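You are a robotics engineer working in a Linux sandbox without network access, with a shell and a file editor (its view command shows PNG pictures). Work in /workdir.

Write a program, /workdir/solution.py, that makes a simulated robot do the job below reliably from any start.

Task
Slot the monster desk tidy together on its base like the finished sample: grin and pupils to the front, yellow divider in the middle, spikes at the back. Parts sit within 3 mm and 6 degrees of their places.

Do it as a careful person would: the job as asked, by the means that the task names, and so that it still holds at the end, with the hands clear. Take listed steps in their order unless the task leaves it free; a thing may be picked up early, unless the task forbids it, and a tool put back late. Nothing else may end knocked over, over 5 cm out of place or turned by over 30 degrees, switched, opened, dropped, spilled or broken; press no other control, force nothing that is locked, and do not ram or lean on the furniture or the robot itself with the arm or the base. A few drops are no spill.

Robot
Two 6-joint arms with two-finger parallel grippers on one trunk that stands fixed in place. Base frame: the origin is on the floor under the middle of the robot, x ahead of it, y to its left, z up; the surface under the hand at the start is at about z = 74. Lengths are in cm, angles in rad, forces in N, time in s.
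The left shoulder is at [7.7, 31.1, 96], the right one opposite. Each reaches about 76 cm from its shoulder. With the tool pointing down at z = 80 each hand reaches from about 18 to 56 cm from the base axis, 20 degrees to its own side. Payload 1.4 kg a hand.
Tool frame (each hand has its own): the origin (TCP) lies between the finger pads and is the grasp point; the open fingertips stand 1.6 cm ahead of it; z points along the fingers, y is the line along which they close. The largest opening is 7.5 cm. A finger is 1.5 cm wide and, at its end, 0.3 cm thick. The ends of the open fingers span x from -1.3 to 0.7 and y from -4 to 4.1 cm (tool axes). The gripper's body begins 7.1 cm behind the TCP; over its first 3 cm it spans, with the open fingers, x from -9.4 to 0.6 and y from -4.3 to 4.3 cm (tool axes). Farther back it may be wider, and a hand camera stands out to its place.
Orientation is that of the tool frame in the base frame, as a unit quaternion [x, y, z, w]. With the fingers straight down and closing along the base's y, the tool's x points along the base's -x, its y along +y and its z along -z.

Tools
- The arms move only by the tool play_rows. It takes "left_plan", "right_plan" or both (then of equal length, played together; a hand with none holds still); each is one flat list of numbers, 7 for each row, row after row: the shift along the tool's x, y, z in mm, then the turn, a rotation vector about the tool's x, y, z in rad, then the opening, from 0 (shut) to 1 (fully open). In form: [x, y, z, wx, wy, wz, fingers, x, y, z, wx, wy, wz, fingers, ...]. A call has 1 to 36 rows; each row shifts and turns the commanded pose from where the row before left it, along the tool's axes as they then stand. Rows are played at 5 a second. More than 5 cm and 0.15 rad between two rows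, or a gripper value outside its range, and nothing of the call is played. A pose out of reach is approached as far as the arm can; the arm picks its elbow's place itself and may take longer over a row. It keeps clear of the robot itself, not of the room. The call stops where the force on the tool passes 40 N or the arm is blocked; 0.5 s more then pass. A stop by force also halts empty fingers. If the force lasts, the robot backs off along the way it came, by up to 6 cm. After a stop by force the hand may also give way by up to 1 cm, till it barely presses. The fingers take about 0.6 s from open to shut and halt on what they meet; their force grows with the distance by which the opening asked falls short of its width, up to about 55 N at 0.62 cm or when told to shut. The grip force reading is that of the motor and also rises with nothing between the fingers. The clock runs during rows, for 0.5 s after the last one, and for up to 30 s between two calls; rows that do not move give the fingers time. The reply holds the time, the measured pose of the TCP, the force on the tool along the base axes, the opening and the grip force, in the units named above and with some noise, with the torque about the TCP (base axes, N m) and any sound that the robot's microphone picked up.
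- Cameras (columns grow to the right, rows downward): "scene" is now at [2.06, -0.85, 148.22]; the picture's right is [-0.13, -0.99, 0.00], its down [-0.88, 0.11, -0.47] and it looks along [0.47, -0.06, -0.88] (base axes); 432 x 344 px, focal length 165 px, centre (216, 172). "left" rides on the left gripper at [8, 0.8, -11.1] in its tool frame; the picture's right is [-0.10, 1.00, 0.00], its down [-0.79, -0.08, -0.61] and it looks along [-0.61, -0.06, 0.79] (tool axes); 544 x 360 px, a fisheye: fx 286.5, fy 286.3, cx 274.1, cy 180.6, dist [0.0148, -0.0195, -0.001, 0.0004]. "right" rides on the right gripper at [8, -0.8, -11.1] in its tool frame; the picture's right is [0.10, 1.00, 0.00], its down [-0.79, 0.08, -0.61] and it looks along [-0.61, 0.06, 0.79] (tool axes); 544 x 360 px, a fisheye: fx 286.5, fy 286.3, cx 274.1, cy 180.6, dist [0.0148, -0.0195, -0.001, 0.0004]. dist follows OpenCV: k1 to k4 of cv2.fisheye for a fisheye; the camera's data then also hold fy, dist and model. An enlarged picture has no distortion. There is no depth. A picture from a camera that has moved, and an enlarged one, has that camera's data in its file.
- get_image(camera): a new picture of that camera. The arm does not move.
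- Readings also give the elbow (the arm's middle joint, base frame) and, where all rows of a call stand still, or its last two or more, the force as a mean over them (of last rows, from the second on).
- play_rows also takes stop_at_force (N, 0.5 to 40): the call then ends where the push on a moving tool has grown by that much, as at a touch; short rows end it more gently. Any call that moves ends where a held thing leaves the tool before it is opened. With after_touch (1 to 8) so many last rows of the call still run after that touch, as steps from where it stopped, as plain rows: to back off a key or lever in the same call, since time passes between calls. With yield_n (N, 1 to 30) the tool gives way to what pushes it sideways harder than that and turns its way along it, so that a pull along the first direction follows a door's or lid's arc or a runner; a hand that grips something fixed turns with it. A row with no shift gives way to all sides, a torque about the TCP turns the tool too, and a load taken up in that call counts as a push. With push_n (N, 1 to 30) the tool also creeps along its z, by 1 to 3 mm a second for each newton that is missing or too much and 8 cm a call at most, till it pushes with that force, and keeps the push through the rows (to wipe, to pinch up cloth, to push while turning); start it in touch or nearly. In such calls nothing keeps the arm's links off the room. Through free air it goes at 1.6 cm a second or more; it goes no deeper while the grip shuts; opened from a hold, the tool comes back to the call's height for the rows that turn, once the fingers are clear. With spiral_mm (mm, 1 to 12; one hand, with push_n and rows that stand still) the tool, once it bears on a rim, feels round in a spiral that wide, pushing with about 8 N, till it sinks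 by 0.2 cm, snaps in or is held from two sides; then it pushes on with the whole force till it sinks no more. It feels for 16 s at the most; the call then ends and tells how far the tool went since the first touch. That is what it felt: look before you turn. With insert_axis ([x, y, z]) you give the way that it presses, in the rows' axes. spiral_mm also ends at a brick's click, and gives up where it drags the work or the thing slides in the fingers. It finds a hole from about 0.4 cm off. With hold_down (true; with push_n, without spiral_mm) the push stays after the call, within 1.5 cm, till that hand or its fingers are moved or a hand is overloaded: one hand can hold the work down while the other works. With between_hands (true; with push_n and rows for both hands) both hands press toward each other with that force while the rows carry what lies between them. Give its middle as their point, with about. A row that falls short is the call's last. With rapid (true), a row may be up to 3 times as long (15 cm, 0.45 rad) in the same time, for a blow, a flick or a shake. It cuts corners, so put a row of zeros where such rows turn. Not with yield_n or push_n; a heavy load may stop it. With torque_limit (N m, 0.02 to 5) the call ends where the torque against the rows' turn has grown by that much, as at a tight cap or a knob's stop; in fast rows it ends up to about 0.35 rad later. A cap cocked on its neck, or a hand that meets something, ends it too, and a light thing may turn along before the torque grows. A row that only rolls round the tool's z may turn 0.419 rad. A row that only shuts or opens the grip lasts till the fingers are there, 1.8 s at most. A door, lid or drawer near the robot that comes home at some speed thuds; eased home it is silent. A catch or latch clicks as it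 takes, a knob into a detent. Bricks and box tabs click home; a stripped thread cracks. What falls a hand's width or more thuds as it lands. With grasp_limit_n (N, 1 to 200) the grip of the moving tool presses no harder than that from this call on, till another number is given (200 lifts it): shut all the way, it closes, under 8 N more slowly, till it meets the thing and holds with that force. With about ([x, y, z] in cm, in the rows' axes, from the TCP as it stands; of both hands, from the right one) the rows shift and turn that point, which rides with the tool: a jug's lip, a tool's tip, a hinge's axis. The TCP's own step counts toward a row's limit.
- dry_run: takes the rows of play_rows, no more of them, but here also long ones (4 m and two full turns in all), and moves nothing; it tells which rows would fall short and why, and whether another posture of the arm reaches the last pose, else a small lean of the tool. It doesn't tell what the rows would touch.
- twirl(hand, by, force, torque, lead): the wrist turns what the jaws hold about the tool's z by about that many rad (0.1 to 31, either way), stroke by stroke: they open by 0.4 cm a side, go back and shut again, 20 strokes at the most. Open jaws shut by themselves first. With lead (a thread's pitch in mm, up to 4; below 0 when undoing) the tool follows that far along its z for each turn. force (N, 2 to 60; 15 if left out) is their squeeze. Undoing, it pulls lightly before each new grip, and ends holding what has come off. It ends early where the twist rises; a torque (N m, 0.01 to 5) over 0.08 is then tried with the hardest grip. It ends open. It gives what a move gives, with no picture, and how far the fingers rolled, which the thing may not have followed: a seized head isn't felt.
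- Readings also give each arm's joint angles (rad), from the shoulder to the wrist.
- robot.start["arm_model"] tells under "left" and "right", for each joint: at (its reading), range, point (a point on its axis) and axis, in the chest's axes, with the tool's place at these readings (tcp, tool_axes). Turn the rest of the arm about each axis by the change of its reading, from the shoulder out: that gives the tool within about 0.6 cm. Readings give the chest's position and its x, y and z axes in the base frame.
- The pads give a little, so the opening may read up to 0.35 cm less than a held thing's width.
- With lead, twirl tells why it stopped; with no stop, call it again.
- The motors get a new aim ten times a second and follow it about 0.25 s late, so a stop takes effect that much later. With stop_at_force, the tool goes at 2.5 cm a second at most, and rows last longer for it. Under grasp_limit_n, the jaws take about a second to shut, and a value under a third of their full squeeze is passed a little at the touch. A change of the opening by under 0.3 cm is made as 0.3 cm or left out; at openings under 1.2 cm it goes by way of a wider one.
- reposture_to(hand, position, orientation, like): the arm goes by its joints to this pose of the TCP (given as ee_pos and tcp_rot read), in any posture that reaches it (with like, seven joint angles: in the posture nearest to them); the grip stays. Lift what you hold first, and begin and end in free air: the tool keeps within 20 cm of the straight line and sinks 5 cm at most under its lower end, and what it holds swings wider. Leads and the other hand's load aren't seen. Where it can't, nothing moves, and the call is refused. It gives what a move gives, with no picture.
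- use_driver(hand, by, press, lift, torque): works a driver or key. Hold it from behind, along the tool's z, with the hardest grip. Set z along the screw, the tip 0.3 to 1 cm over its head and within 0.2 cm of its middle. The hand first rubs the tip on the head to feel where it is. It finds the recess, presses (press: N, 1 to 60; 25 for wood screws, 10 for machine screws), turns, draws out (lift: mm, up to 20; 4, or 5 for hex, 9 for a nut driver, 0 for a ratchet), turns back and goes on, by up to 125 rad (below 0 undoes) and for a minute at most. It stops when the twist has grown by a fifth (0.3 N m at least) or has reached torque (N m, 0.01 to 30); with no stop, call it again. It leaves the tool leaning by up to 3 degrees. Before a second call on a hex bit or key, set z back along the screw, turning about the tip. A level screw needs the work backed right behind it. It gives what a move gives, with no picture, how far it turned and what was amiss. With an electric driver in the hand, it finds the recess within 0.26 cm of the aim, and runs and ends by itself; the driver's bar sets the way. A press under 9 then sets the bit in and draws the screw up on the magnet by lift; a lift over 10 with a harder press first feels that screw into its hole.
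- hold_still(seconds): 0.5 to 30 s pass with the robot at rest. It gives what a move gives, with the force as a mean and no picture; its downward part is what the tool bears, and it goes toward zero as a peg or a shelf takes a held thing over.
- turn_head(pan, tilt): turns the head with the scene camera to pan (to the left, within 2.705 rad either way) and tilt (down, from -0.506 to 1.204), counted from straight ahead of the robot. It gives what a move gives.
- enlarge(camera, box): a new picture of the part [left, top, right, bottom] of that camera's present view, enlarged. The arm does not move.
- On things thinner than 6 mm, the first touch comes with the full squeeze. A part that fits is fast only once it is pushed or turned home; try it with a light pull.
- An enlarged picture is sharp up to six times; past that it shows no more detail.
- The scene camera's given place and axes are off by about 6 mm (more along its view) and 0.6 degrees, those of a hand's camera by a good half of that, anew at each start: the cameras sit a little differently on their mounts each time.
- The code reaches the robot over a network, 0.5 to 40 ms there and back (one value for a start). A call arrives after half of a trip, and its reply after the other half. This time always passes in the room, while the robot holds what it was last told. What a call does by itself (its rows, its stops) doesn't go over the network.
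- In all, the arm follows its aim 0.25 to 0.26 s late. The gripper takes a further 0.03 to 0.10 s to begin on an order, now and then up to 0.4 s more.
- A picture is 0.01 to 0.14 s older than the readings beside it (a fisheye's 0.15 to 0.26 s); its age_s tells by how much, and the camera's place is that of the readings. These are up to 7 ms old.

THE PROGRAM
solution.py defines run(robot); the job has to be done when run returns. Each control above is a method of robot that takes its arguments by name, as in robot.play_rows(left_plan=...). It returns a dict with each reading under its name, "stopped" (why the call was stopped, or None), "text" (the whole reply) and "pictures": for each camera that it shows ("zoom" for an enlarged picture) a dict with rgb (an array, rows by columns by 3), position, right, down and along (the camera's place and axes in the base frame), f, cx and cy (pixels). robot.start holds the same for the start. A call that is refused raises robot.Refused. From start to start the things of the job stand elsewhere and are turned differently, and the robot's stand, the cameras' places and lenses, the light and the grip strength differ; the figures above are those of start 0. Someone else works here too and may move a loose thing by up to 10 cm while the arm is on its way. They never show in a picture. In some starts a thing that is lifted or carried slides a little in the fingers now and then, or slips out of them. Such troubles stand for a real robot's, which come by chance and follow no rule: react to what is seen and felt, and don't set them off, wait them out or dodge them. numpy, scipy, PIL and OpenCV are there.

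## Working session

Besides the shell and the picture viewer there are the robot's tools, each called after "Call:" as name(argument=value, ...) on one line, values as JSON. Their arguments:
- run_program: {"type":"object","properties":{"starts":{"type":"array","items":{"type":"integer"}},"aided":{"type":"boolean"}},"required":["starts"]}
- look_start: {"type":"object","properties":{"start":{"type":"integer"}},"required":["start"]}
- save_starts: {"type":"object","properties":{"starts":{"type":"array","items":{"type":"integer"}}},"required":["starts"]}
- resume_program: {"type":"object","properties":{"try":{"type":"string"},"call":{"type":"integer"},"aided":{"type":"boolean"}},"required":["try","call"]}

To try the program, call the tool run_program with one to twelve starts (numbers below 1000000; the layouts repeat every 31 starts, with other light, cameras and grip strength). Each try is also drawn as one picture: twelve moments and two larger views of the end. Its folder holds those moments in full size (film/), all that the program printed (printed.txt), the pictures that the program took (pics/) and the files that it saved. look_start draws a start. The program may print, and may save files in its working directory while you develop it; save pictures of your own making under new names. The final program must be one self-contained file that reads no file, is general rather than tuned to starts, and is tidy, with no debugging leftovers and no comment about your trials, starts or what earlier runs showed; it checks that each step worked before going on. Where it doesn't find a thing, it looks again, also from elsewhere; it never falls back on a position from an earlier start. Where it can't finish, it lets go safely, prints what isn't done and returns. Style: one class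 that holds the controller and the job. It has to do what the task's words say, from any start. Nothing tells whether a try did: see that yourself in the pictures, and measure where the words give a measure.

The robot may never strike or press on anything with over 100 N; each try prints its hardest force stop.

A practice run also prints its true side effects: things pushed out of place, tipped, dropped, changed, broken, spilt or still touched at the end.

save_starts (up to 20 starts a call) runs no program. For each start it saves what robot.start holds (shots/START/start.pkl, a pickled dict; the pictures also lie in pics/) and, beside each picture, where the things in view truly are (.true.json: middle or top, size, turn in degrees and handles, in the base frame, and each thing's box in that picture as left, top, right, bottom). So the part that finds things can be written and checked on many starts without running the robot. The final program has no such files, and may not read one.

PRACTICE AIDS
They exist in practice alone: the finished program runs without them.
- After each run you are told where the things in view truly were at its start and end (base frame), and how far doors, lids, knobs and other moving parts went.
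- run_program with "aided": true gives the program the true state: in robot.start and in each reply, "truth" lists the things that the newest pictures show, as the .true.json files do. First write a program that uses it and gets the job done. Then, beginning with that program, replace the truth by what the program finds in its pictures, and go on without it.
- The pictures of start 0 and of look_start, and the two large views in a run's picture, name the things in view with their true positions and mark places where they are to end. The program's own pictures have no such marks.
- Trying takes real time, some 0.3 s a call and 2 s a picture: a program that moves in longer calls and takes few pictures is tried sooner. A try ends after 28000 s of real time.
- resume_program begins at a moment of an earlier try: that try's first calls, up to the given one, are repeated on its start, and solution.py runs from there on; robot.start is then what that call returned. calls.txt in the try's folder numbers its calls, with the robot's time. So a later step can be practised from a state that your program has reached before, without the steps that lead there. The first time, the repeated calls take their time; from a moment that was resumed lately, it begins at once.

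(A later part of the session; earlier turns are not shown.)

```bash
cd /workdir && ls && wc -l src/* && diff -r src bak/src_051
```

```text
bak
dev
montage.py
pics
runs
shots
solution.py
src
start0
tab.py
tab2.py
v
   481 src/10_head.py
   141 src/20_class.py
   265 src/30_vision.py
   294 src/40_survey.py
   271 src/50_motion.py
   223 src/60_plan.py
   395 src/70_job.py
     4 src/90_tail.py
  2074 total
diff -r src/60_plan.py bak/src_051/60_plan.py
171,174c171
<         """The next move that brings a part nearer to its seat.
< 
<         Seating takes a firm grasp, and goes best with one that does not come from the front.
<         """
---
>         """The next move that brings a part nearer to its seat."""
180,181c177
<             end.costs += [4 * grasp.pose[1, 2] ** 6 if grasp.firm else np.inf
<                           for grasp in GRASPS[body.kind]]
---
>             end.costs[:, [not grasp.firm for grasp in GRASPS[body.kind]]] = np.inf
diff -r src/70_job.py bak/src_051/70_job.py
78,79c78
<         An eye held by its rim is watched aslant past the finger, or from above if it is held
<         from the front.
---
>         An eye that is held by its rim is watched aslant, past the finger.
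84,87c83
<         hold = np.abs(inverse(goal) @ tools[0])
<         aslant, frontal = hold[0, 1], hold[1, 2] ** 4
<         pose = body.pose if aslant > 0.5 else shift(z=height / 2) @ goal
<         points = np.vstack([place(pose, skin([body.shape.box], 2.5)),
---
>         points = np.vstack([place(shift(z=height / 2) @ goal, skin([body.shape.box], 2.5)),
89c85,86
<         towards = [(0.6 + 2 * frontal) * Z + goal[:3, :3] @ unit(np.array([x, y, 0]))
---
>         aslant = goal[:3, 0] @ tools[0][:3, 1]
>         towards = [0.6 * Z + goal[:3, :3] @ unit((x, y, 0))
```

```bash
cd /workdir && cat src/70_job.py
```

```text
    # ---------------------------------------------------------------- handling

    def approach(self, hand, body, grasp):
        """Brings the open fingers round a part, looking again on the way."""
        hold = self.holds([grasp], taking=True)[0]
        self.play(hand, opening=grasp.opening, still=1)
        self.travel(hand, self.backed_off(body.pose @ hold))
        for back in (4.5, 2.9) if grasp.firm else (4.5, 2.0, 0.9):
            self.steer(hand, self.backed_off(body.pose @ hold, back), min(0.2, back / 14), 2)
            if not self.look(hand, body):
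                if not body.holder:
                    self.examine(body)
                raise Trouble(f"the {body.kind} is not where it was")
        self.steer(hand, self.backed_off(body.pose @ hold, back), back / 12, 3)
        if self.steer(hand, body.pose @ hold, 0.12, 3) > 0.7:
            raise Trouble(f"the {hand} hand cannot get at the {body.kind}")

    def take(self, hand, body, grasp):
        """Picks a part up, or takes it from the other hand.

        A leaning pinch pulls the soft arm aside and cocks the panel in its stand. It is kept
        light, and the hand is brought back before it lifts.
        """
        self.approach(hand, body, grasp)
        pose, tool = body.pose, self.tool(hand)
        self.play(hand, opening=0, still=6, grasp_limit_n=LIGHT_GRIP if grasp.lean else GRIP_FORCE)
        if abs(self.arms[hand].width - grasp.width + 0.1) > 0.35 + 2 * abs(grasp.lean):
            self.play(hand, opening=grasp.opening, still=3)
            self.unsettle(body, 0.3, 3.0)
            raise Trouble(f"the {hand} hand missed the {body.kind}")
        if body.holder:
            self.release(body, self.centred(hand, pose, grasp), doubt(0.05, 0.5), hand)
            self.unsettle(body, 0.15, 1.5)
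            return
        if grasp.lean:
            self.steer(hand, tool, 0.35, 2)
        doubts = doubt(0.04, 0.4 if grasp.firm else 1.5)
        self.assume(body, self.centred(hand, pose, grasp), doubts, hand)
        self.unsettle(body, 0.15, 1.4)
        if self.steer(hand, shift(z=LIFT) @ tool, 0.6, 3) > 1.5:
            self.release(body, pose, doubt(0.3, 4.0))
            self.examine(body)
            raise Trouble(f"the {body.kind} sticks")
        if grasp.lean:
            self.play(hand, still=5, grasp_limit_n=GRIP_FORCE)

    def centred(self, hand, pose, grasp):
        """A part's pose once the fingers have squared it up between their pads."""
        tool = self.tool(hand)
        closing = (pose @ grasp.pose)[:3, 1]
        pose = turn(np.cross(closing, tool[:3, 1]), tool[:3, 3]) @ pose
        return shift(*tool[:3, 1] * ((tool - pose @ grasp.pose)[:3, 3] @ tool[:3, 1])) @ pose

    def carrier(self, body, pose):
        """The tool pose at which a held part has this pose."""
        return pose @ inverse(body.pose) @ self.tool(body.holder)

    def facing(self, hand, body):
        """How squarely a hand's camera looks at a part's faces, from 0 to 1."""
        camera = (self.tool(hand) @ self.eyepoint(hand))[:3, 3]
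        return abs(unit(place(inverse(body.pose), camera))[1])

    def watch(self, body, cameras):
        """Sees how the held part stands now; it may have slid since the last look.

        The camera that faces it best has the say on where it has slid to.
        """
        for hand in cameras:
            judging = hand == max(cameras, key=lambda camera: self.facing(camera, body))
            if judging:
                self.unsettle(body, 0.1, 0.7)
            self.look(hand, body, self.base, seeking=judging)

    def post_watcher(self, body, goal, height):
        """Brings the other hand's camera to face the held part; returns the cameras, best first.

        An eye held by its rim is watched aslant past the finger, or from above if it is held
        from the front.
        """
        hand, other = body.holder, OTHER[body.holder]
        tools = [self.carrier(body, shift(z=z) @ goal) for z in (0, height / 2, height)]
        angles = self.solve(hand, np.array(tools + [self.backed_off(tools[0])]))[0]
        hold = np.abs(inverse(goal) @ tools[0])
        aslant, frontal = hold[0, 1], hold[1, 2] ** 4
        pose = body.pose if aslant > 0.5 else shift(z=height / 2) @ goal
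        points = np.vstack([place(pose, skin([body.shape.box], 2.5)),
                            place(self.base.pose, self.base.shape.box.corners + 0.1 * Z)])
        towards = [(0.6 + 2 * frontal) * Z + goal[:3, :3] @ unit(np.array([x, y, 0]))
                   for x in (aslant, -aslant) for y in (1, -1)]
        path = self.way_to_view(other, points, towards, others=angles)
        if path is None:
            return [hand]
        self.move(other, path)
        return sorted(HANDS, key=lambda camera: -self.facing(camera, body))

    def lower(self, body, goal, mouths, cameras):
        """Lowers the held part step by step till it bears on something; returns its height.

        The goal is asked for anew at each step, unless the part may be dragging it along.
        Above the mouth of a joint the part waits till it is lined up. The soft arm presses by
        as much as it lags behind its orders; that strain is taken out at the end, or the hand
        would spring as it lets go.
        """
        arm, hand, lag, waits = self.arms[body.holder], body.holder, 0.0, 0
        feet, strain = body.shape.box.corners * (1, 0, 0), np.zeros(6)
        for _ in range(50):
            if lag < 0.4:
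                aim = goal()
            height = body.pose[2, 3] - aim[2, 3]
            pressed = lag > PRESS * (1 if np.abs(height - np.r_[mouths, 0]).min() < 0.45 else 2)
            if pressed or cameras and height < -0.8:
                break
            error = length(place(shift(z=height) @ aim - body.pose, feet) * (1, 1, 0.3)).max()
            ahead = [height - mouth for mouth in mouths if mouth < height + 0.2]
            step = np.clip(0.45 * ahead[0], 0.35, 2.0) if ahead else np.clip(height, 0.6, 2.0)
            if ahead and 0.15 < ahead[0] < 0.7 and error > 0.13 and waits < 4 and cameras:
                step, waits = 0.05, waits + 1
            elif step > 0.5:
                waits = 0
            level = arm.reading[2, 3]
            path = self.line(hand, self.carrier(body, shift(z=height - step) @ aim))
            self.move(hand, path)
            short, sunk = gap(arm_chain(hand, path[-1])[0], arm.reading), level - arm.reading[2, 3]
            lag = max(short[2] + (lag if sunk < 0.3 else min(lag, 0.2)), 0)
            if height - sunk < mouths[0] + 0.25 or lag > 0.8:
                strain = strain + short
                self.jostle(0.02 + 0.1 * lag, 0.1 + 0.4 * lag)
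            near = any(0 < height - sunk - mouth < 1.5 for mouth in mouths)
            self.watch(body, cameras if near else cameras[:1])
        self.play(hand, self.line(hand, stepped(self.tool(hand), EASING * strain)), still=1)
        return height

    def release(self, body, pose, doubts, taker=None):
        """Lets a part go, which then settles near this pose, and draws the hand back."""
        hand, grasp = body.holder, GRASPS[body.kind][self.present_grasp(body)]
        self.play(hand, opening=self.arms[hand].width + 0.45, still=3)
        if grasp.firm:
            self.play(hand, opening=grasp.opening + 1.5 * (body.kind == "side"), still=2)
        self.assume(body, pose, doubts, taker)
        self.move(hand, self.line(hand, self.backed_off(self.tool(hand))))

    def draw_near(self, side, seat_pose):
        """Slides a base that is hard to reach towards the robot by its first, still held, side."""
        hand, ways = side.holder, np.arange(0.1, MAX_DRAG, 0.2)
        points = place(self.base.pose, skin(self.base.shape.solids, 1.0)) - ways[:, None, None] * X
        others = [body for body in self.besides(side) if body.kind not in ("base", *FURNITURE)]
        free = self.distances(points, np.zeros(points.shape[1]), others) > 1.5
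        way = ways[np.logical_and.accumulate(free)].max(initial=0)
        grip = inverse(side.pose) @ self.base.pose
        self.steer(hand, shift(-way) @ self.tool(hand), 0.6, 1)
        self.assume(self.base, side.pose @ grip, self.resting(0.3, 2, 0.05, 0.3)(self.base.pose))
        self.look(hand, self.base)
        self.steer(hand, self.carrier(side, seat_pose()), 0.15, 2)

    def base_gone(self):
        """Whether the last view belies the base and what stands on it.

        Glare can do that too, so the head's view has the say once it has been asked again.
        """
        count = sum(len(body.spots) for body in self.assembly())
        borne_out = sum(len(body.spots) * body.support for body in self.assembly())
        return self.setbacks < 2 and count > 60 and borne_out < 0.3 * count

    def draw_out(self, body):
        """Lifts a part that has caught in its joint, unless what bears it comes up with it."""
        hand, tool = body.holder, self.tool(body.holder)
        bearers = [self.misfit(seat).body for seat in JOINTS[body.kind][1]]
        self.move(hand, self.line(hand, shift(z=2.5) @ tool))
        self.jostle(0.15, 1.0)
        before, levels = self.snapshot(), [bearer.pose[2, 3] for bearer in bearers]
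        for bearer, level in zip(bearers, levels):
            if self.look(hand, bearer) and bearer.pose[2, 3] > level + 0.5:
                self.restore(before)
                self.steer(hand, tool, 0.2, 2)
                return False
        return True

    def insert(self, seat, way, body):
        """Puts the held part into its seat."""
        hand, (mouths, bearers) = body.holder, JOINTS[body.kind]

        def goal():
            return self.seat_pose(seat) @ way

        hover = mouths[0] + 3.0
        if length(gap(body.pose, goal())[:2]) > 2:
            self.look(hand, body)
            self.travel(hand, self.carrier(body, shift(z=hover) @ goal()))
        cameras = self.post_watcher(body, goal(), hover)
        self.unsettle(body, 0.3, 2.0)
        self.watch(body, cameras)
        for _ in range(5):
            if self.base_gone() or not all(map(self.occupant, bearers)):
                raise Trouble(f"what should bear the {body.kind} is out of place")
            if -0.8 < self.lower(body, goal, mouths, cameras) < 0.15 * (1 + mouths[-1]):
                break
            if not self.draw_out(body):
                break
            self.watch(body, cameras[::-1])
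        else:
            if body.kind == "eye":
                self.put_away(body)
            raise Trouble(f"the {body.kind} does not go in")
        if self.base.pose[0, 3] > HANDY_X and len(self.assembly()) == 1:
            self.draw_near(body, goal)
        self.release(body, body.pose, doubt(0.12, (4.0 if body.kind == "side" else 1.5, 1.5, 1.5)))
        seen = [self.look(camera, body) and body.support > 0.55 for camera in cameras]
        if not all(seen):
            self.examine(body)
        self.check(seat)

    def check(self, seat):
        """Whether a seat is filled; a part that seems a little off gets two more looks.

        The second look starts from the seat itself, in case a wrong edge misled the first.
        """
        for afresh in (False, True):
            fit = self.misfit(seat)
            if fit.distance < 1.5 and not fit.body.holder and not self.occupant(seat):
                if afresh:
                    self.fasten(fit.body, fit.home, SEATED_DOUBT)
                self.examine(fit.body)
        if self.occupant(seat):
            self.fasten(self.occupant(seat), self.misfit(seat).home, SEATED_DOUBT)
        return bool(self.occupant(seat))

    def set_down(self, pose, rest, body):
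        """Leaves the held part on the board at a pose, from which it settles into its rest."""
        hand = body.holder
        self.look(hand, body)
        self.travel(hand, self.carrier(body, shift(z=LIFT) @ pose))
        self.lower(body, lambda: pose, (0.3,), [])
        self.release(body, rest, self.resting(0.4, 5, 0.05, 1.5)(rest))
        self.look(hand, body)
        self.examine(body)

    def hand_over(self, grasp, body):
        """Passes the held panel to the other hand, which takes it by this grasp."""
        giver = body.holder
        self.look(giver, body)
        pose = self.meeting(body, giver, inverse(body.pose) @ self.tool(giver), grasp)
        if pose is None:
            raise Trouble("the hands cannot meet")
        self.travel(giver, self.carrier(body, pose))
        self.unsettle(body, 0.2, 2.0)
        self.look(giver, body)
        self.steer(giver, self.carrier(body, pose), 0.5, 1)
        self.take(OTHER[giver], body, grasp)

    def carry_out(self, moves):
        """Makes the cheapest of these moves; tells whether there was a possible one."""
        move = min(moves, key=lambda move: move.cost, default=Record(cost=np.inf))
        if np.isinf(move.cost):
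            return False
        self.park(OTHER[move.hand])
        if not move.body.holder:
            self.take(move.hand, move.body, move.grasp)
        move.action(move.body)
        return True

    def put_away(self, body):
        """Leaves a part on a free spot of the board, if that can be done."""
        ends = [left for left, _ in self.stopovers(body)]
        self.carry_out([self.cheapest(body, self.origin(body), ends)])

    # ---------------------------------------------------------------- the job

    def survey(self):
        """Looks the table over with the head and checks what is known; returns that view."""
        for hand in sorted(HANDS, key=lambda hand: bool(self.load(hand))):
            self.park(hand)
        self.read(self.robot.turn_head(pan=0.0, tilt=1.05))
        view = self.head_view(WORK_AREA[:3, 3], (64, 124))
        if self.base:
            self.follow_base(view)
            self.review(view)
        else:
            self.find_set_up(view)
        return view

    def calibrate(self, hand):
        """Learns an arm's errors from a view of the base and of its own fingertips."""
        points = place(self.base.pose, 1.2 * self.base.shape.box.corners + Z)
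        path = self.way_to_view(hand, points, [(-1, HANDS[hand], 1.6)], margin=3.9)
        if path is not None:
            self.move(hand, path)
        view = self.hand_view(hand, points, 360)
        self.observe(view)
        self.fit(view, [self.arms[hand].gripper])
        self.park(hand)

    def seek(self, kind):
        """Looks for missing parts where the head sees a hint of them, then all over."""
        sweep = [(x, y, 1) for x in (0, 18, -18, 36, -36) for y in (11, -9)]
        self.look_for(kind, [*self.hints(self.survey(), kind)[:4], *place(self.board.pose, sweep)])

    def advance(self, seat):
        """Makes one move towards filling a seat."""
        kind = SEATS[seat][0]
        if self.check(seat):
            return
        if self.missing(kind):
            self.seek(kind)
        fit = self.misfit(seat)
        bodies = [fit.body] if fit.distance < 3 else self.loose(kind)
        if not self.carry_out([self.plan(body, seat) for body in bodies]):
            for body in filter(None, map(self.load, HANDS)):
                self.put_away(body)
            for body in bodies:
                if not body.holder:
                    self.examine(body)
            raise Trouble(f"no {kind} can be brought to its place")

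    def shut_in(self, eye):
        """Whether an eye will be hard to fetch once the panels are in their seats."""
        bodies = self.bodies
        self.bodies = [body for body in bodies if body.kind not in PANEL_COLOURS] + [
            self.fixture(kind, self.base.pose @ pose)
            for kind, pose in SEATS.values() if kind != "eye"]
        cost, self.bodies = self.plan(eye, "left eye").cost, bodies
        return cost > 12

    def fetch_eyes(self):
        """Brings eyes out from behind the base while that can still be done."""
        for eye in self.loose("eye"):
            if eye.pose[0, 3] > self.base.pose[0, 3] and self.shut_in(eye):
                self.put_away(eye)

    def confirm(self):
        """Checks the finished tidy from the front, once from each side."""
        points = place(self.base.pose, SHAPES["sample"].box.corners)
        for side in (1, -1):
            view = self.view_of(points, [self.base.pose[:3, :3] @ (0.5 * side, -1, 1)], 300)
            self.jostle(0.05, 0.3)
            self.review(view)
            for eye in self.named("eye"):
                self.pupil_seen(view, eye)

    def open_seats(self):
        return [seat for seat in SEATS if not self.base or not self.occupant(seat)]

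    def take_stock(self):
        """Finds the base and every part, and looks again since things may be moved meanwhile."""
        view = self.survey()
        if not self.base:
            self.find_set_up(self.view_of(place(WORK_AREA, SHAPES["board"].box.corners), [Z], 360))
        if not self.base:
            raise Trouble("the base was not found")
        if not self.calibrated:
            spots = self.hints(view, "eye")[:3]
            for hand in HANDS:
                self.calibrate(hand)
            self.calibrated = True
            self.look_for("eye", spots)
            self.survey()
        for kind in filter(self.missing, (*PANEL_COLOURS, "eye")):
            self.seek(kind)

    def work(self):
        """Takes stock, fills the open seats in turn and checks the result."""
        self.take_stock()
        for _ in range(MAX_MOVES):
            if not self.open_seats():
                self.confirm()
            if not self.open_seats():
                return
            seat = self.open_seats()[0]
            if SEATS[seat][0] != "eye" and not any(map(self.load, HANDS)):
                self.fetch_eyes()
            self.advance(seat)
            if self.occupant(seat):
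                self.setbacks = 0
        raise Trouble("the parts do not stay in their places")

    def run(self):
        """Does the job, starting afresh after a setback, and leaves the hands empty and clear."""
        troubles = (Trouble, self.robot.Refused, np.linalg.LinAlgError)
        for _ in range(MAX_ATTEMPTS):
            try:
                self.work()
                break
            except troubles as trouble:
                print(f"Setback: {trouble}.")
                self.setbacks += 1
            if self.setbacks >= MAX_SETBACKS_IN_A_ROW:
                break
        for hand in HANDS:
            with contextlib.suppress(*troubles):
                if self.load(hand):
                    self.put_away(self.load(hand))
            with contextlib.suppress(*troubles):
                self.park(hand)
        left = self.open_seats()
        print(f"Not done: {', '.join(left)}." if left else "The desk tidy is complete.")
```

```bash
cd /workdir && cat src/40_survey.py src/60_plan.py
```

```text
    # ---------------------------------------------------------------- finding things

    def head_view(self, middle, size):
        """Enlarged head pictures of an area of the table, joined into one view from above."""
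        picture = self.read(self.robot.get_image(camera="scene"))["pictures"]["scene"]
        head, (height, width) = self.camera_pose(picture), picture["rgb"].shape[:2]
        lens = Record(pose=head, focal=picture["f"], centre=np.r_[picture["cx"], picture["cy"]])
        above = Record(pose=frame(-Y, -X, -Z, head[:3, 3]), centre=np.zeros(2),
                       focal=MAP_SCALE * (head[2, 3] - BOARD_Z))
        extent = (np.array(size[::-1]) * MAP_SCALE).astype(int)
        above.centre = extent / 2 - self.project(above, [*middle[:2], BOARD_Z])
        grid = np.stack(np.meshgrid(*(np.arange(count) + 0.5 for count in extent)), axis=-1)
        ground = self.unproject(above, grid, BOARD_Z)
        rays = (self.project(lens, ground) - lens.centre) / lens.focal
        mosaic = np.float32(self.sample(picture["rgb"], rays * lens.focal + lens.centre - 0.5))
        tile = np.array([0.54, 0.43]) * lens.focal
        pixels = rays.reshape(-1, 2) * lens.focal + lens.centre
        low, high = np.percentile(pixels, (1, 99), axis=0)
        starts = [np.linspace(a, b - c, int(np.ceil((b - a) / c - 0.1)))
                  for a, b, c in zip(low, high, tile)]
        for corner in itertools.product(*starts):
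            corner = np.clip(corner, 0, (width, height) - tile - 0.01)
            reply = self.robot.enlarge(camera="scene", box=[*corner, *(corner + tile)])
            zoom = self.read(reply)["pictures"]["zoom"]
            spots = rays * zoom["f"] + (zoom["cx"] - 0.5, zoom["cy"] - 0.5)
            covered = ((spots > 0) & (spots < np.array(zoom["rgb"].shape[1::-1]) - 1)).all(axis=-1)
            sharp = self.sample(zoom["rgb"], spots, cv2.INTER_CUBIC)[covered]
            if covered.any():
                mosaic[covered] = sharp * np.median((mosaic[covered] + 1) / (sharp + 1.0))
        return self.make_view("scene", mosaic, above.focal, above.centre, above.pose)

    def covered(self, view, bodies, margin):
        """The pixels that these bodies fill, with a margin in pixels."""
        mask = np.zeros(view.label.shape, np.uint8)
        for body in bodies:
            for piece in body.shape.solids:
                pixels = self.project(view, place(body.pose, piece.corners))
                cv2.fillConvexPoly(mask, cv2.convexHull(np.round(pixels).astype(np.int32)), 1)
        return cv2.dilate(mask, np.ones((2 * margin + 1,) * 2, np.uint8)) > 0

    @staticmethod
    def patches(mask, width):
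        """Numbers a mask's patches that are at least this wide; gives their sizes and centres."""
        mask = cv2.morphologyEx(np.uint8(mask), cv2.MORPH_OPEN, np.ones((width, width), np.uint8))
        _, numbers, stats, centres = cv2.connectedComponentsWithStats(mask)
        return numbers, stats[:, cv2.CC_STAT_AREA], centres

    def blobs(self, view, paint, height):
        """Where patches of paint lie if they are at that height, those of a panel's size first."""
        found, spots = [], []
        for mask, width in ((paint == 1, 3), (paint > 0, int(1.5 * self.scale(view)))):
            _, sizes, centres = self.patches(mask, width)
            places = self.unproject(view, centres, height)
            areas = sizes * ((places - view.pose[:3, 3]) @ view.pose[:3, 2] / view.focal) ** 2
            found += [(abs(area - 130), *spot) for area, spot in zip(areas[1:], places[1:])
                      if 4 < area < 400]
        for _, *spot in sorted(found):
            if all(length(other - spot) > 3 for other in spots):
                spots.append(np.array(spot))
        return spots

    @staticmethod
    def scale(view):
        """Roughly how many pixels a centimetre of the board takes up."""
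        return view.focal * max(-view.pose[2, 2], 0.3) / (view.pose[2, 3] - BOARD_Z)

    def guesses(self, view, body, rests, spot, radius):
        """Scored poses of a body near a spot, one for each way of resting and heading."""
        pixel = length(view.pose[:3, 3] - spot) / view.focal
        pitch = max(radius / 28, 2 * pixel)
        line = np.arange(-radius, radius + pitch / 2, pitch)
        offsets, found = np.stack(np.meshgrid(line, line, [0]), axis=-1).reshape(-1, 3), []
        for rest in rests:
            body.pose = shift(*(spot - place(rest, body.shape.middle))[:2]) @ rest
            edges = self.outline(view, body, alone=radius > 4)
            if len(edges) > 12:
                share, edges = min(1, len(edges) / 30), edges[::len(edges) // 90 + 1]
                pixels, normals, flow = self.trace(view, body.pose, edges)
                moved = pixels + np.moveaxis(flow[..., :3] @ rest[:3, :3].T @ offsets.T, -1, 0)
                score = self.nearness(view, edges, moved, normals, max(2.0, pitch / pixel))
                found.append((share * score.max(), shift(*offsets[score.argmax()]) @ body.pose))
        return found

    def best_fit(self, view, body, poses, doubts, least=0.0, favour=0.0):
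        """Fits a body from each pose in turn and keeps the fit that the view bears out best.

        The first pose may be favoured by some support.
        """
        before, anchor, results = self.snapshot(), body.anchor, []
        for pose in poses:
            self.assume(body, pose, doubts(pose))
            self.fit(view, [body])
            merit = (body.support - 0.35 + favour * (not results)) * np.sqrt(len(body.spots))
            results.append((merit, body.support, pose, self.snapshot()))
            self.restore(before, view)
        merit, support, pose, after = max(results, key=lambda result: result[0], default=[0] * 4)
        found = support >= least and merit >= 1.5
        body.anchor, body.support = pose if found else anchor, support
        self.restore(after if found else before, view, [body])
        return found

    def discover(self, view, body, guesses, doubts, trials=4, least=0.5):
        """Adds a body to what is known if one of the best guesses at its pose proves right."""
        poses = [pose for _, pose in sorted(guesses, key=lambda guess: -guess[0])[:trials]]
        found = self.best_fit(view, body, poses, doubts, least)
        self.bodies += [body] * bool(found)
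        return found

    @staticmethod
    def headings(rest, step, end=360):
        return [turn(Z * (angle - 90) * DEGREE) @ rest for angle in np.arange(0, end, step)]

    @staticmethod
    def resting(cm, degrees, sink=0.03, lean=0.3):
        """The doubts of a thing that rests on something level, as a function of its pose."""
        return lambda pose: np.kron(np.eye(2), np.abs(pose[:3, :3].T)) @ doubt(
            (cm, cm, sink), (lean, lean, degrees))

    def find_set_up(self, view):
        """Finds the sample, the panels in their stands, the base and the board."""
        upright, known = shift(z=BOARD_Z), [body.kind for body in self.bodies]
        colours = {"sample": ORANGE, **PANEL_COLOURS}
        for kind in ("sample", "side", "side", "spiked", "divider", "face"):
            if kind in known:
                known.remove(kind)
                continue
            body = self.new_body(kind)
            free = ~self.covered(view, self.landmarks(), 3)
            rests = self.headings(upright, 10, 360 if kind in ("sample", "face") else 180)
            spots = self.blobs(view, (view.label == colours[kind]) & free, BOARD_Z + 5)[:3]
            guesses = [guess for spot in spots for guess in self.guesses(
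                view, body, rests, spot, 10 if kind == "sample" else 5)]
            if self.discover(view, body, guesses, self.resting(0.6, 5)) and kind != "sample":
                self.bodies.append(self.fixture("stand", body.pose))
        if self.bodies and not self.base:
            base = self.new_body("base")
            spot = np.mean([body.pose[:3, 3] for body in self.bodies], axis=0)
            rests = self.headings(turn(-Z * np.pi / 2) @ upright, 10, 180)
            guesses = self.guesses(view, base, rests, spot, 22)
            if self.discover(view, base, guesses, self.resting(0.8, 5, 0.01, 0.05)):
                self.base, self.board = base, self.new_body("board")
                self.assume(self.board, base.pose, doubt((1.5, 1.5, 0.01), (0.02, 0.02, 0.5)))
                self.bodies.append(self.board)
                self.fit(view, self.landmarks())
                self.fit(view, [self.board])
                self.bodies.append(self.fixture("room", self.board.pose))

    def follow_base(self, view):
        """Finds the base again, with all that stands on it, should it have been moved."""
        before = self.snapshot()
        for cm, bodies in itertools.product((0.02, 1.5, 5, 5, 5), (self.assembly(), [self.base])):
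            self.jostle(cm, 3 * cm)
            self.fit(view, bodies)
            if self.base.support > 0.5:
                return
            self.restore(before, view)
        raise Trouble("the base is not to be seen")

    def white_spots(self, view, known):
        """Where pale patches lie that are small in every direction, the likeliest first."""
        blue, free, scale = view.image[..., 2], np.float32(~known), self.scale(view)
        nearby, share = (cv2.blur(image, (int(4 * scale),) * 2) for image in (blue * free, free))
        blue = np.where(known, nearby / (share + 1e-3), blue)
        bar = np.eye(int(4.2 * scale) | 1, dtype=np.uint8)
        level = np.ones((1, int(5.5 * scale) | 1), np.uint8)
        ground = np.max([cv2.morphologyEx(blue, cv2.MORPH_OPEN, way)
                         for way in (bar, bar[::-1], level, level.T)], axis=0)
        contrast = (blue + 20) / (ground + 20) - 1
        white = (view.label == GREY) & (contrast > 0.06) & ~known
        numbers, sizes, centres = self.patches(white, int(0.5 * scale) + 1)
        found = [(contrast[numbers == i].mean() * min(area / 5, 1), i)
                 for i, area in enumerate(sizes / scale ** 2) if i and 1 < area < 30]
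        return [self.unproject(view, centres[i], BOARD_Z + 1.2) for _, i in sorted(found)[::-1]]

    def hints(self, view, kind):
        """Spots near the board at which the view shows what may be an unknown part of this kind."""
        margin = int(0.7 * self.scale(view))
        if kind == "eye":
            bodies = self.landmarks() + self.named("eye") + self.grippers()
            spots = self.white_spots(view, self.covered(view, bodies, margin))
        else:
            known = self.covered(view, self.named("sample", kind), margin)
            spots = self.blobs(view, self.paint(view, PANEL_COLOURS[kind]) * ~known, BOARD_Z + 2)
        return [spot for spot in spots
                if (np.abs(place(inverse(self.board.pose), spot)) < (54, 24, 9)).all()]

    def floor_heights(self, spot, margin):
        """The heights of the surfaces within a margin of a spot."""
        outside = (np.abs(place(inverse(self.board.pose), spot)) - self.board.shape.high)[:2].max()
        surfaces = {BOARD_Z: outside < margin, TABLE_Z: outside > -margin}
        return [height for height, there in surfaces.items() if there]

    @staticmethod
    def lowest(body, pose):
        return place(pose, np.vstack([piece.corners for piece in body.shape.solids]))[:, 2].min()

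    def grounded(self, body, pose, height):
        """The pose, raised or lowered till the body touches a level surface."""
        return shift(z=height - self.lowest(body, pose)) @ pose

    def pupil_seen(self, view, eye):
        """Turns an eye's estimate so that its pupil is where the view shows it, if it does."""
        facing = unit(place(inverse(eye.pose), view.pose[:3, 3]) - EYE_MIDDLE * Z)[1]
        ring = np.array([(np.cos(a), 0, np.sin(a)) for a in np.arange(12) * np.pi / 6])
        middle = np.array([0, np.sign(facing) * EYE_THICKNESS / 2, 1.44])
        points = place(eye.pose, middle + np.vstack([0.45 * ring, 1.05 * ring]))
        hidden = self.hidden(points, view.pose[:3, 3], self.bodies + self.grippers())
        if abs(facing) < 0.3 or hidden.sum() > 6:
            return False
        inner, outer = self.sample(view.image, self.project(view, points).reshape(2, -1, 2))[..., 1]
        if (np.mean(inner < 0.9 * outer) > 0.6) != (facing < 0):
            self.assume(eye, eye.pose @ HALF_TURN, doubt(0.1, 2), eye.holder)
        return True

    def find_flat(self, view, eye):
        """Tries an eye at every roll, which only its flat gives away; upright is likeliest."""
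        floor = self.lowest(eye, eye.pose)
        sight, poses = unit(place(eye.pose, EYE_MIDDLE * Z) - view.pose[:3, 3]), []
        first = np.arctan2(*eye.pose[2, ::2]) if abs(eye.pose[2, 1]) < 0.7 else 0
        for angle in first + np.arange(20) * np.pi / 10:
            pose = eye.pose @ turn(Y * angle, EYE_MIDDLE * Z)
            rise = floor - self.lowest(eye, pose)
            poses.append(shift(*sight * rise / min(sight[2], -0.3)) @ pose)
        self.best_fit(view, eye, poses, lambda pose: doubt(0.15, (2, 5, 2)), favour=0.07)

    def make_out(self, view, kind, spot):
        """A so far unknown part of this kind that a close view of a spot shows, or None."""
        ways, radius, doubts = ((EYE_RESTS, 1.6, self.resting(0.3, 8, 0.05, 1.5)) if kind == "eye"
                                else (PANEL_RESTS, 3.9, self.resting(0.7, 8, 0.7, 8)))
        body, spots, guesses = self.new_body(kind), self.hints(view, kind)[:2], []
        if kind == "eye" and all(length((spot - hint)[:2]) > 1 for hint in spots):
            spots.append(spot)
        for spot in spots:
            rests = [self.grounded(body, pose, height) for height in self.floor_heights(spot, 1.5)
                     for way in ways for pose in self.headings(way, 15)]
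            guesses += self.guesses(view, body, rests, spot, radius)
        return body if self.discover(view, body, guesses, doubts, 12, 0.6) else None

    def look_for(self, kind, spots):
        """Looks closely at one spot after another till no part of this kind is missing."""
        box = 0.6 * SHAPES[kind].radius * block((-1, 1), (-1, 1), (0, 0.3)).corners
        for spot in spots:
            if not self.missing(kind):
                break
            if any(length(body.pose[:3, 3] - spot) < 3.5 for body in self.named(kind)):
                continue
            for _ in range(2):
                view = self.view_of(spot + box, [(-0.5, 0, 1)], 300)
                self.observe(view)
                hints = [] if kind == "eye" else self.hints(view, kind)
                if not hints or length(hints[0] - spot) < 4:
                    break
                spot = hints[0]
            body = self.make_out(view, kind, spot)
            if body:
                self.examine(body, 0.68 if kind == "eye" and self.setbacks < 3 else 0.55)

    def missing(self, kind):
        return len(self.named(kind)) < sum(name == kind for name, _ in SEATS.values())

    def examine(self, body, least=0.55):
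        """Looks at a panel from two sides, or an eye in the face; forgets what is not there."""
        self.unsettle(body, 0.15, 2.0)
        seen, is_eye = False, body.kind == "eye"
        for axis, above in (1, Z), (1, 0.4 * Z) if is_eye else (0, Z):
            way = body.pose[:3, axis]
            view = self.view_of(place(body.pose, body.shape.box.corners), above + [way, -way])
            if self.observe(view, body) and is_eye:
                self.find_flat(view, body)
            borne_out = body.support > least
            seen |= borne_out and (not is_eye or self.pupil_seen(view, body))
            if is_eye and (seen or not borne_out):
                break
        if not seen:
            self.forget(body)

    def review(self, view):
        """Folds a view in and examines each part that it does not bear out."""
        self.observe(view)
        for body in [body for body in self.named("eye", *PANEL_COLOURS)
                     if not body.holder and len(body.spots) > 20 and body.support < 0.5]:
            self.examine(body)

    def view_of(self, points, towards, least=200):
        """Brings a hand's camera to where it sees these points, and takes a picture."""
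        nearest_first = sorted(HANDS, key=lambda hand: -HANDS[hand] * points[0, 1])
        for hand in sorted(nearest_first, key=lambda hand: bool(self.load(hand))):
            self.park(OTHER[hand])
            path = self.way_to_view(hand, points, towards, (20, 25, 33, 44))
            if path is not None:
                self.move(hand, path)
                return self.hand_view(hand, points, least)
        raise Trouble("no camera can be brought to look")

    # ---------------------------------------------------------------- planning
    # A part goes from station to station. Each station has a cost for each hand and grasp.

    @staticmethod
    def backed_off(tools, distance=4.5):
        """The tool poses from which these are approached: from above, then along the fingers."""
        closing, ahead, tools = tools[..., :3, 1], tools[..., :3, 2], tools.copy()
        upward, straight = Z - closing[..., 2:] * closing, min(distance, 2.0)
        tools[..., :3, 3] += (distance - straight) * unit(upward - ahead) - straight * ahead
        return tools

    @staticmethod
    def holds(grasps, taking=False):
        """The tool's poses in a part's axes while it takes the part, or once it carries it."""
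        return np.array([turn(X * grasp.lean, grasp.pose[:3, 3]) @ grasp.pose
                         if taking and grasp.lean else grasp.pose for grasp in grasps])

    def present_grasp(self, body):
        """The number of the grasp that is most like the way in which a part is held."""
        errors = self.holds(GRASPS[body.kind]) - inverse(body.pose) @ self.tool(body.holder)
        return ((errors * (5, 5, 5, 1)) ** 2).sum(axis=(1, 2)).argmin()

    def station(self, body, pose, rise, action=None):
        """A pose at which a part is left by this action or, without one, is taken.

        After a setback, a held part may have slid far from the grasp by which it was taken.
        """
        tools, costs = pose @ self.holds(GRASPS[body.kind], taking=not action), []
        if action and body.holder and self.setbacks:
            tools[self.present_grasp(body)] = self.carrier(body, pose)
        corners = np.array([(x, y, z) for x, z in ((-9.6, -5.2), (10.5, -9.7)) for y in (-4, 4)])
        headroom = place(tools, corners)[..., 2].min(axis=1) - TABLE_Z
        stops = np.array([tools, shift(z=rise) @ tools, self.backed_off(tools)])
        for hand in HANDS:
            slack = (self.solve(hand, stops)[1] + [[0], [0.02], [0.04]]).min(axis=0)
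            cost = (6 * np.maximum(0.2 - slack, 0) + 50 * np.maximum(0.08 - slack, 0)
                    + 0.12 * np.maximum(6 - headroom, 0)
                    + self.setbacks * self.random.random(len(tools)))
            costs.append(np.where((slack > 0.03) & (headroom > 0), cost, np.inf))
        return Record(pose=pose, tools=tools, costs=np.array(costs), checked=set(), action=action,
                      taker=None)

    @staticmethod
    def in_hand(body, side, index):
        """The station of a part that one hand holds by this grasp."""
        costs = np.full((2, len(GRASPS[body.kind])), np.inf)
        costs[side, index] = 0
        return Record(costs=costs, checked={(side, index)})

    def origin(self, body):
        if body.holder:
            return self.in_hand(body, list(HANDS).index(body.holder), self.present_grasp(body))
        return self.station(body, body.pose, LIFT)

    def is_free(self, body, station, side, index):
        """Whether a grasp at a station was checked before; if not, it gets its full cost now."""
        if (side, index) in station.checked:
            return True
        station.checked.add((side, index))
        hand, grasp = list(HANDS)[side], GRASPS[body.kind][index]
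        if station.taker:
            if self.meeting(body, hand, grasp.pose, station.taker) is None:
                station.costs[side, index] = np.inf
            return False
        tools = np.array([self.backed_off(station.tools[index], back) for back in (0, 1.5, 3, 4.5)])
        angles = self.solve(hand, tools)[0]
        least, own = (self.clearance(hand, angles, grasp.opening, bodies, []).min()
                      for bodies in (self.besides(body), [self.fixture(body.kind, station.pose)]))
        clear = min(least, own) > (0.1 if grasp.firm else -0.15 - 0.08 * min(self.setbacks, 2))
        station.costs[side, index] += 1.5 * max(0.6 - least, 0) if clear else np.inf
        return False

    def free_spots(self, body, count):
        """Places on the board with room round them and within good reach."""
        grid = np.stack(np.meshgrid(np.arange(-37, 38, 2), np.arange(-12, 13, 2), [0]), -1)
        spots = place(self.board.pose, grid.reshape(-1, 3))
        others = [other for other in self.besides(body) if other.kind not in FURNITURE]
        room = self.distances(spots[:, None] + 1.5 * Z, np.zeros(1), others, 11.0)
        reaches = [np.abs(length(spots - SHOULDER * (1, side, 1)) - 40) for side in HANDS.values()]
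        merit, chosen = room - 0.25 * np.min(reaches, axis=0), []
        for _ in range(count):
            chosen.append(spots[merit.argmax()])
            merit[length(spots - chosen[-1]) < 14] = -np.inf
        return chosen

    def stopovers(self, body):
        """Pairs of stations at which a part can be set down and taken anew.

        An eye may be let go at a slant, from which it settles by itself, or upside down.
        """
        pairs, ways, slants = [], STEADY_RESTS, [0]
        if body.kind == "eye":
            ways, slants = ways + EYE_RESTS[-1:], np.array([0, 9, -9, 18, -18]) * DEGREE
        for spot, way in itertools.product(self.free_spots(body, 3), ways):
            for rest in self.headings(way, 30):
                rest = self.grounded(body, shift(*spot) @ rest, BOARD_Z)
                taken = self.station(body, rest, LIFT)
                for slant in slants:
                    pose = self.grounded(body, rest @ turn(X * slant), BOARD_Z)
                    action = functools.partial(self.set_down, pose, rest)
                    left = self.station(body, pose, LIFT, action)
                    left.costs += 3.0 - 0.5 * rest[2, 2] + 5 * abs(slant)
                    pairs.append((left, taken))
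        return pairs

    def relays(self, body):
        """Pairs of stations at which one hand passes a panel to the other."""
        grasps, pairs = GRASPS[body.kind], []
        balls = place(self.holds(grasps), HAND_BALLS[:, :3])
        for index, grasp in enumerate(grasps):
            if grasp.firm and not grasp.lean:
                room = room_between(balls, balls[index], HAND_BALLS[:, 3])
                for side in (0, 1):
                    costs = np.full((2, len(grasps)), np.inf)
                    costs[side, room > 1] = 2.5 + 0.5 * np.maximum(3 - room[room > 1], 0)
                    pairs.append((Record(costs=costs, checked=set(), taker=grasp,
                                         action=functools.partial(self.hand_over, grasp)),
                                  self.in_hand(body, 1 - side, index)))
        return pairs

    def meeting(self, body, giver, hold, grasp):
        """A pose in the air at which a held panel can be taken by the other hand, or None."""
        poses = np.tile(np.eye(4), (4000, 1, 1))
        poses[:, :3, :3] = Rotation.from_quat(self.random.normal(size=(len(poses), 4))).as_matrix()
        poses[:, :3, 3] = self.random.uniform((30, -10, 94), (48, 10, 106), (len(poses), 3))
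        poses = poses @ shift(*-body.shape.middle)
        angles, slack, merit = {}, 0.35, 0
        for hand, tools in ((giver, poses @ hold), (OTHER[giver], poses @ grasp.pose)):
            angles[hand], margin = self.solve(hand, np.array([tools, self.backed_off(tools)]))
            slack, merit = np.minimum(slack, margin.min(axis=0)), merit - 0.1 * tools[:, 2, 2]
        for i in [i for i in np.argsort(-slack - merit) if slack[i] > 0.12][:20]:
            if all(self.clearance(hand, angles[hand][:, i], grasp.opening, self.besides(body),
                                  angles[OTHER[hand]][:1, i]).min() > 0.8 for hand in HANDS):
                return poses[i]
        return None

    def cheapest(self, body, start, ends, stops=()):
        """The cost and the first move of the cheapest chain of up to four moves."""
        busy = [[np.inf if self.load(hand) and body.holder != hand else 0] for hand in HANDS]
        effort = np.array(busy) + [grasp.cost for grasp in GRASPS[body.kind]]

        def best(taken, onward):
            costs = taken.costs + onward.costs
            side, index = divmod(costs.argmin(), costs.shape[1])
            end, later = onward.choices[onward.which[side, index]]
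            return costs[side, index], [(taken, end, side, index), *later]

        for _ in range(1500):
            choices, costs = [(end, []) for end in ends], [end.costs for end in ends]
            for level in range(4 if stops else 1):
                onward = Record(choices=choices[:], costs=np.min(costs, 0) + effort,
                                which=np.argmin(costs, 0))
                del choices[len(ends):], costs[len(ends):]
                for left, taken in stops if level < 3 else ():
                    cost, chain = best(taken, onward)
                    if np.isfinite(cost):
                        choices.append((left, chain))
                        costs.append(left.costs + cost)
            cost, chain = best(start, onward)
            if np.isinf(cost):
                break
            if all([self.is_free(body, station, side, index)
                    for *stations, side, index in chain for station in stations]):
                _, end, side, index = chain[0]
                return Record(cost=cost, body=body, hand=list(HANDS)[side], action=end.action,
                              grasp=GRASPS[body.kind][index])
        return Record(cost=np.inf)

    def plan(self, body, seat):
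        """The next move that brings a part nearer to its seat.

        Seating takes a firm grasp, and goes best with one that does not come from the front.
        """
        start = self.origin(body)
        ends = [self.station(body, self.seat_pose(seat) @ way, JOINTS[body.kind][0][0] + 2.5,
                             functools.partial(self.insert, seat, way))
                for way in self.ways_round(body)]
        for end in ends:
            end.costs += [4 * grasp.pose[1, 2] ** 6 if grasp.firm else np.inf
                          for grasp in GRASPS[body.kind]]
        move = self.cheapest(body, start, ends)
        if move.cost > 4:
            stops = self.stopovers(body) if body.kind == "eye" else self.relays(body)
            move = self.cheapest(body, start, ends, stops)
        return move

    @staticmethod
    def ways_round(body):
        return [np.eye(4)] if body.kind in ("face", "eye") else [np.eye(4), HALF_TURN]

    def seat_pose(self, seat):
        """Where a seat is, going by the base and by how the parts that bear it stand."""
        kind, pose = SEATS[seat]
        pose, (mouths, bearers) = self.base.pose @ pose, JOINTS[kind]
        joint, fits = place(pose, Z * mouths[-1]), map(self.misfit, bearers)
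        drifts = [place(fit.body.pose @ inverse(fit.home), joint) - joint
                  for fit in fits if fit.body]
        return shift(*np.clip(np.mean(drifts or [0 * Z], axis=0)[:2], -0.5, 0.5)) @ pose

    def misfit(self, seat):
        """The part nearest to a seat, its right pose there and its errors in place and angle.

        A part cannot sink through its seat, so a little of that counts as an error of sight.
        """
        kind, pose = SEATS[seat]
        pose, results = self.base.pose @ pose, [Record(body=None, distance=np.inf)]
        for body in self.named(kind):
            error = place(body.pose - pose, body.shape.middle)
            home = max((pose @ way for way in self.ways_round(body)),
                       key=lambda home: home[:3, 0] @ body.pose[:3, 0])
            results.append(Record(body=body, home=home, angle=length(gap(home, body.pose)[3:]),
                                  distance=length(error - Z * np.clip(error[2], -0.5, 0))))
        return min(results, key=lambda result: result.distance)

    def occupant(self, seat):
        fit = self.misfit(seat)
        seated = fit.distance < 0.28 and fit.angle < 4 * DEGREE and not fit.body.holder
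        return fit.body if seated else None

    def loose(self, kind):
        seated = [self.occupant(seat) for seat in SEATS]
        return [body for body in self.named(kind) if not any(body is other for other in seated)]
```

```bash
cd /workdir && ls runs/054_start4383 | head -50 | tr '\n' ' '; grep -n "" runs/054_start4383/log.txt | wc -l; grep -n -E "^#?5[5-9][0-9]|Setback" runs/054_start4383/log.txt | head -5; tail -c 1500 runs/054_start4383/log.txt
```

```text
calls.txt ck126.pkl ck192.pkl ck292.pkl ck33.pkl ck362.pkl ck402.pkl ck429.pkl ck588.pkl ck597.pkl ck609.pkl ck619.pkl ck631.pkl ck641.pkl ck653.pkl ck663.pkl ck675.pkl ck685.pkl ck698.pkl ck708.pkl ck720.pkl ck729.pkl ck742.pkl ck752.pkl ck764.pkl ck82.pkl ff20.pkl ff24.pkl ff429.pkl ff588.pkl film film.png log.txt mo18.pkl mo22.pkl o001.jpg o002.jpg o003.jpg o004.jpg o005.jpg o006.jpg o007.jpg o008.jpg o009.jpg o010.jpg o011.jpg o012.jpg o013.jpg o014.jpg o015.jpg 636
8 eye:75/1.00 eye:75/1.00  
1267.5 #752 ADVANCE right side
1274.7 #754     look 321 right cam 0.6mm 0.16d sid*:137/0.84 sid:97/0.71 spi:109/0.83 div:193/0.77 fac:89/0.82 bas:155/0.23 eye:40/0.23 d[ 0.2  0.  -0.2 -0.2 -0.1 -0.1] 
1282.8 #756     look 322 right cam 1.4mm 0.21d sid*:112/0.97 spi:68/0.69 div:66/0.97 fac:164/0.96 bas:98/0.08 eye:32/0.97 d[ 0.  -0.   0.2  0.1  0.   0.1] 
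1282.8 #756 EXAMINED side [ 47.  -12.7  79.9] z [ 0. -0.  1.] y [-0.03  1.    0.  ] 
1282.8 #756 FASTEN side [ 1.7 -2.9 -0.3  0.1  0.   0. ]
1292.4 #758     look 323 right cam 0.2mm 0.07d sid*:136/0.91 sid:83/0.66 spi:84/0.87 div:181/0.79 fac:82/0.80 bas:152/0.21 eye:36/0.11 d[ 1.7 -2.5 -0.4  0.2  0.   0.1] 
1300.5 #760     look 324 right cam 0.2mm 0.14d sid*:124/0.98 spi:69/0.80 div:67/0.99 fac:155/0.96 bas:102/0.06 eye:28/1.00 d[-0.  -0.3  0.2 -0.1  0.  -0. ] 
1300.5 #760 EXAMINED side [ 47.  -12.7  79.9] z [ 0. -0.  1.] y [-0.03  1.    0.  ] 
1300.5 #760 plan side None [ 47.  -12.7  75.6] inf cpu 6.7
1316.7 #762     look 325 right cam 0.6mm 0.14d sid*:137/0.89 sid:85/0.66 spi:87/0.84 div:182/0.81 fac:83/0.80 bas:153/0.22 eye:34/0.03 d[-0.  -0.1 -0.2 -0.2 -0.  -0.1] 
1325.3 #764     look 326 right cam 0.2mm 0.09d sid*:124/0.98 spi:67/0.73 div:67/0.99 fac:153/0.95 bas:103/0.07 eye:30/0.97 d[-0.  -0.1  0.1  0.1  0.   0.1] 
1325.3 #764 EXAMINED side [ 47.  -12.7  79.9] z [ 0. -0.  1.] y [-0.03  1.    0.  ] 
1325.3 #764 TROUBLE no side can be brought to its place
1335.4 #766 real 1340 cpu 387 MB 281
```

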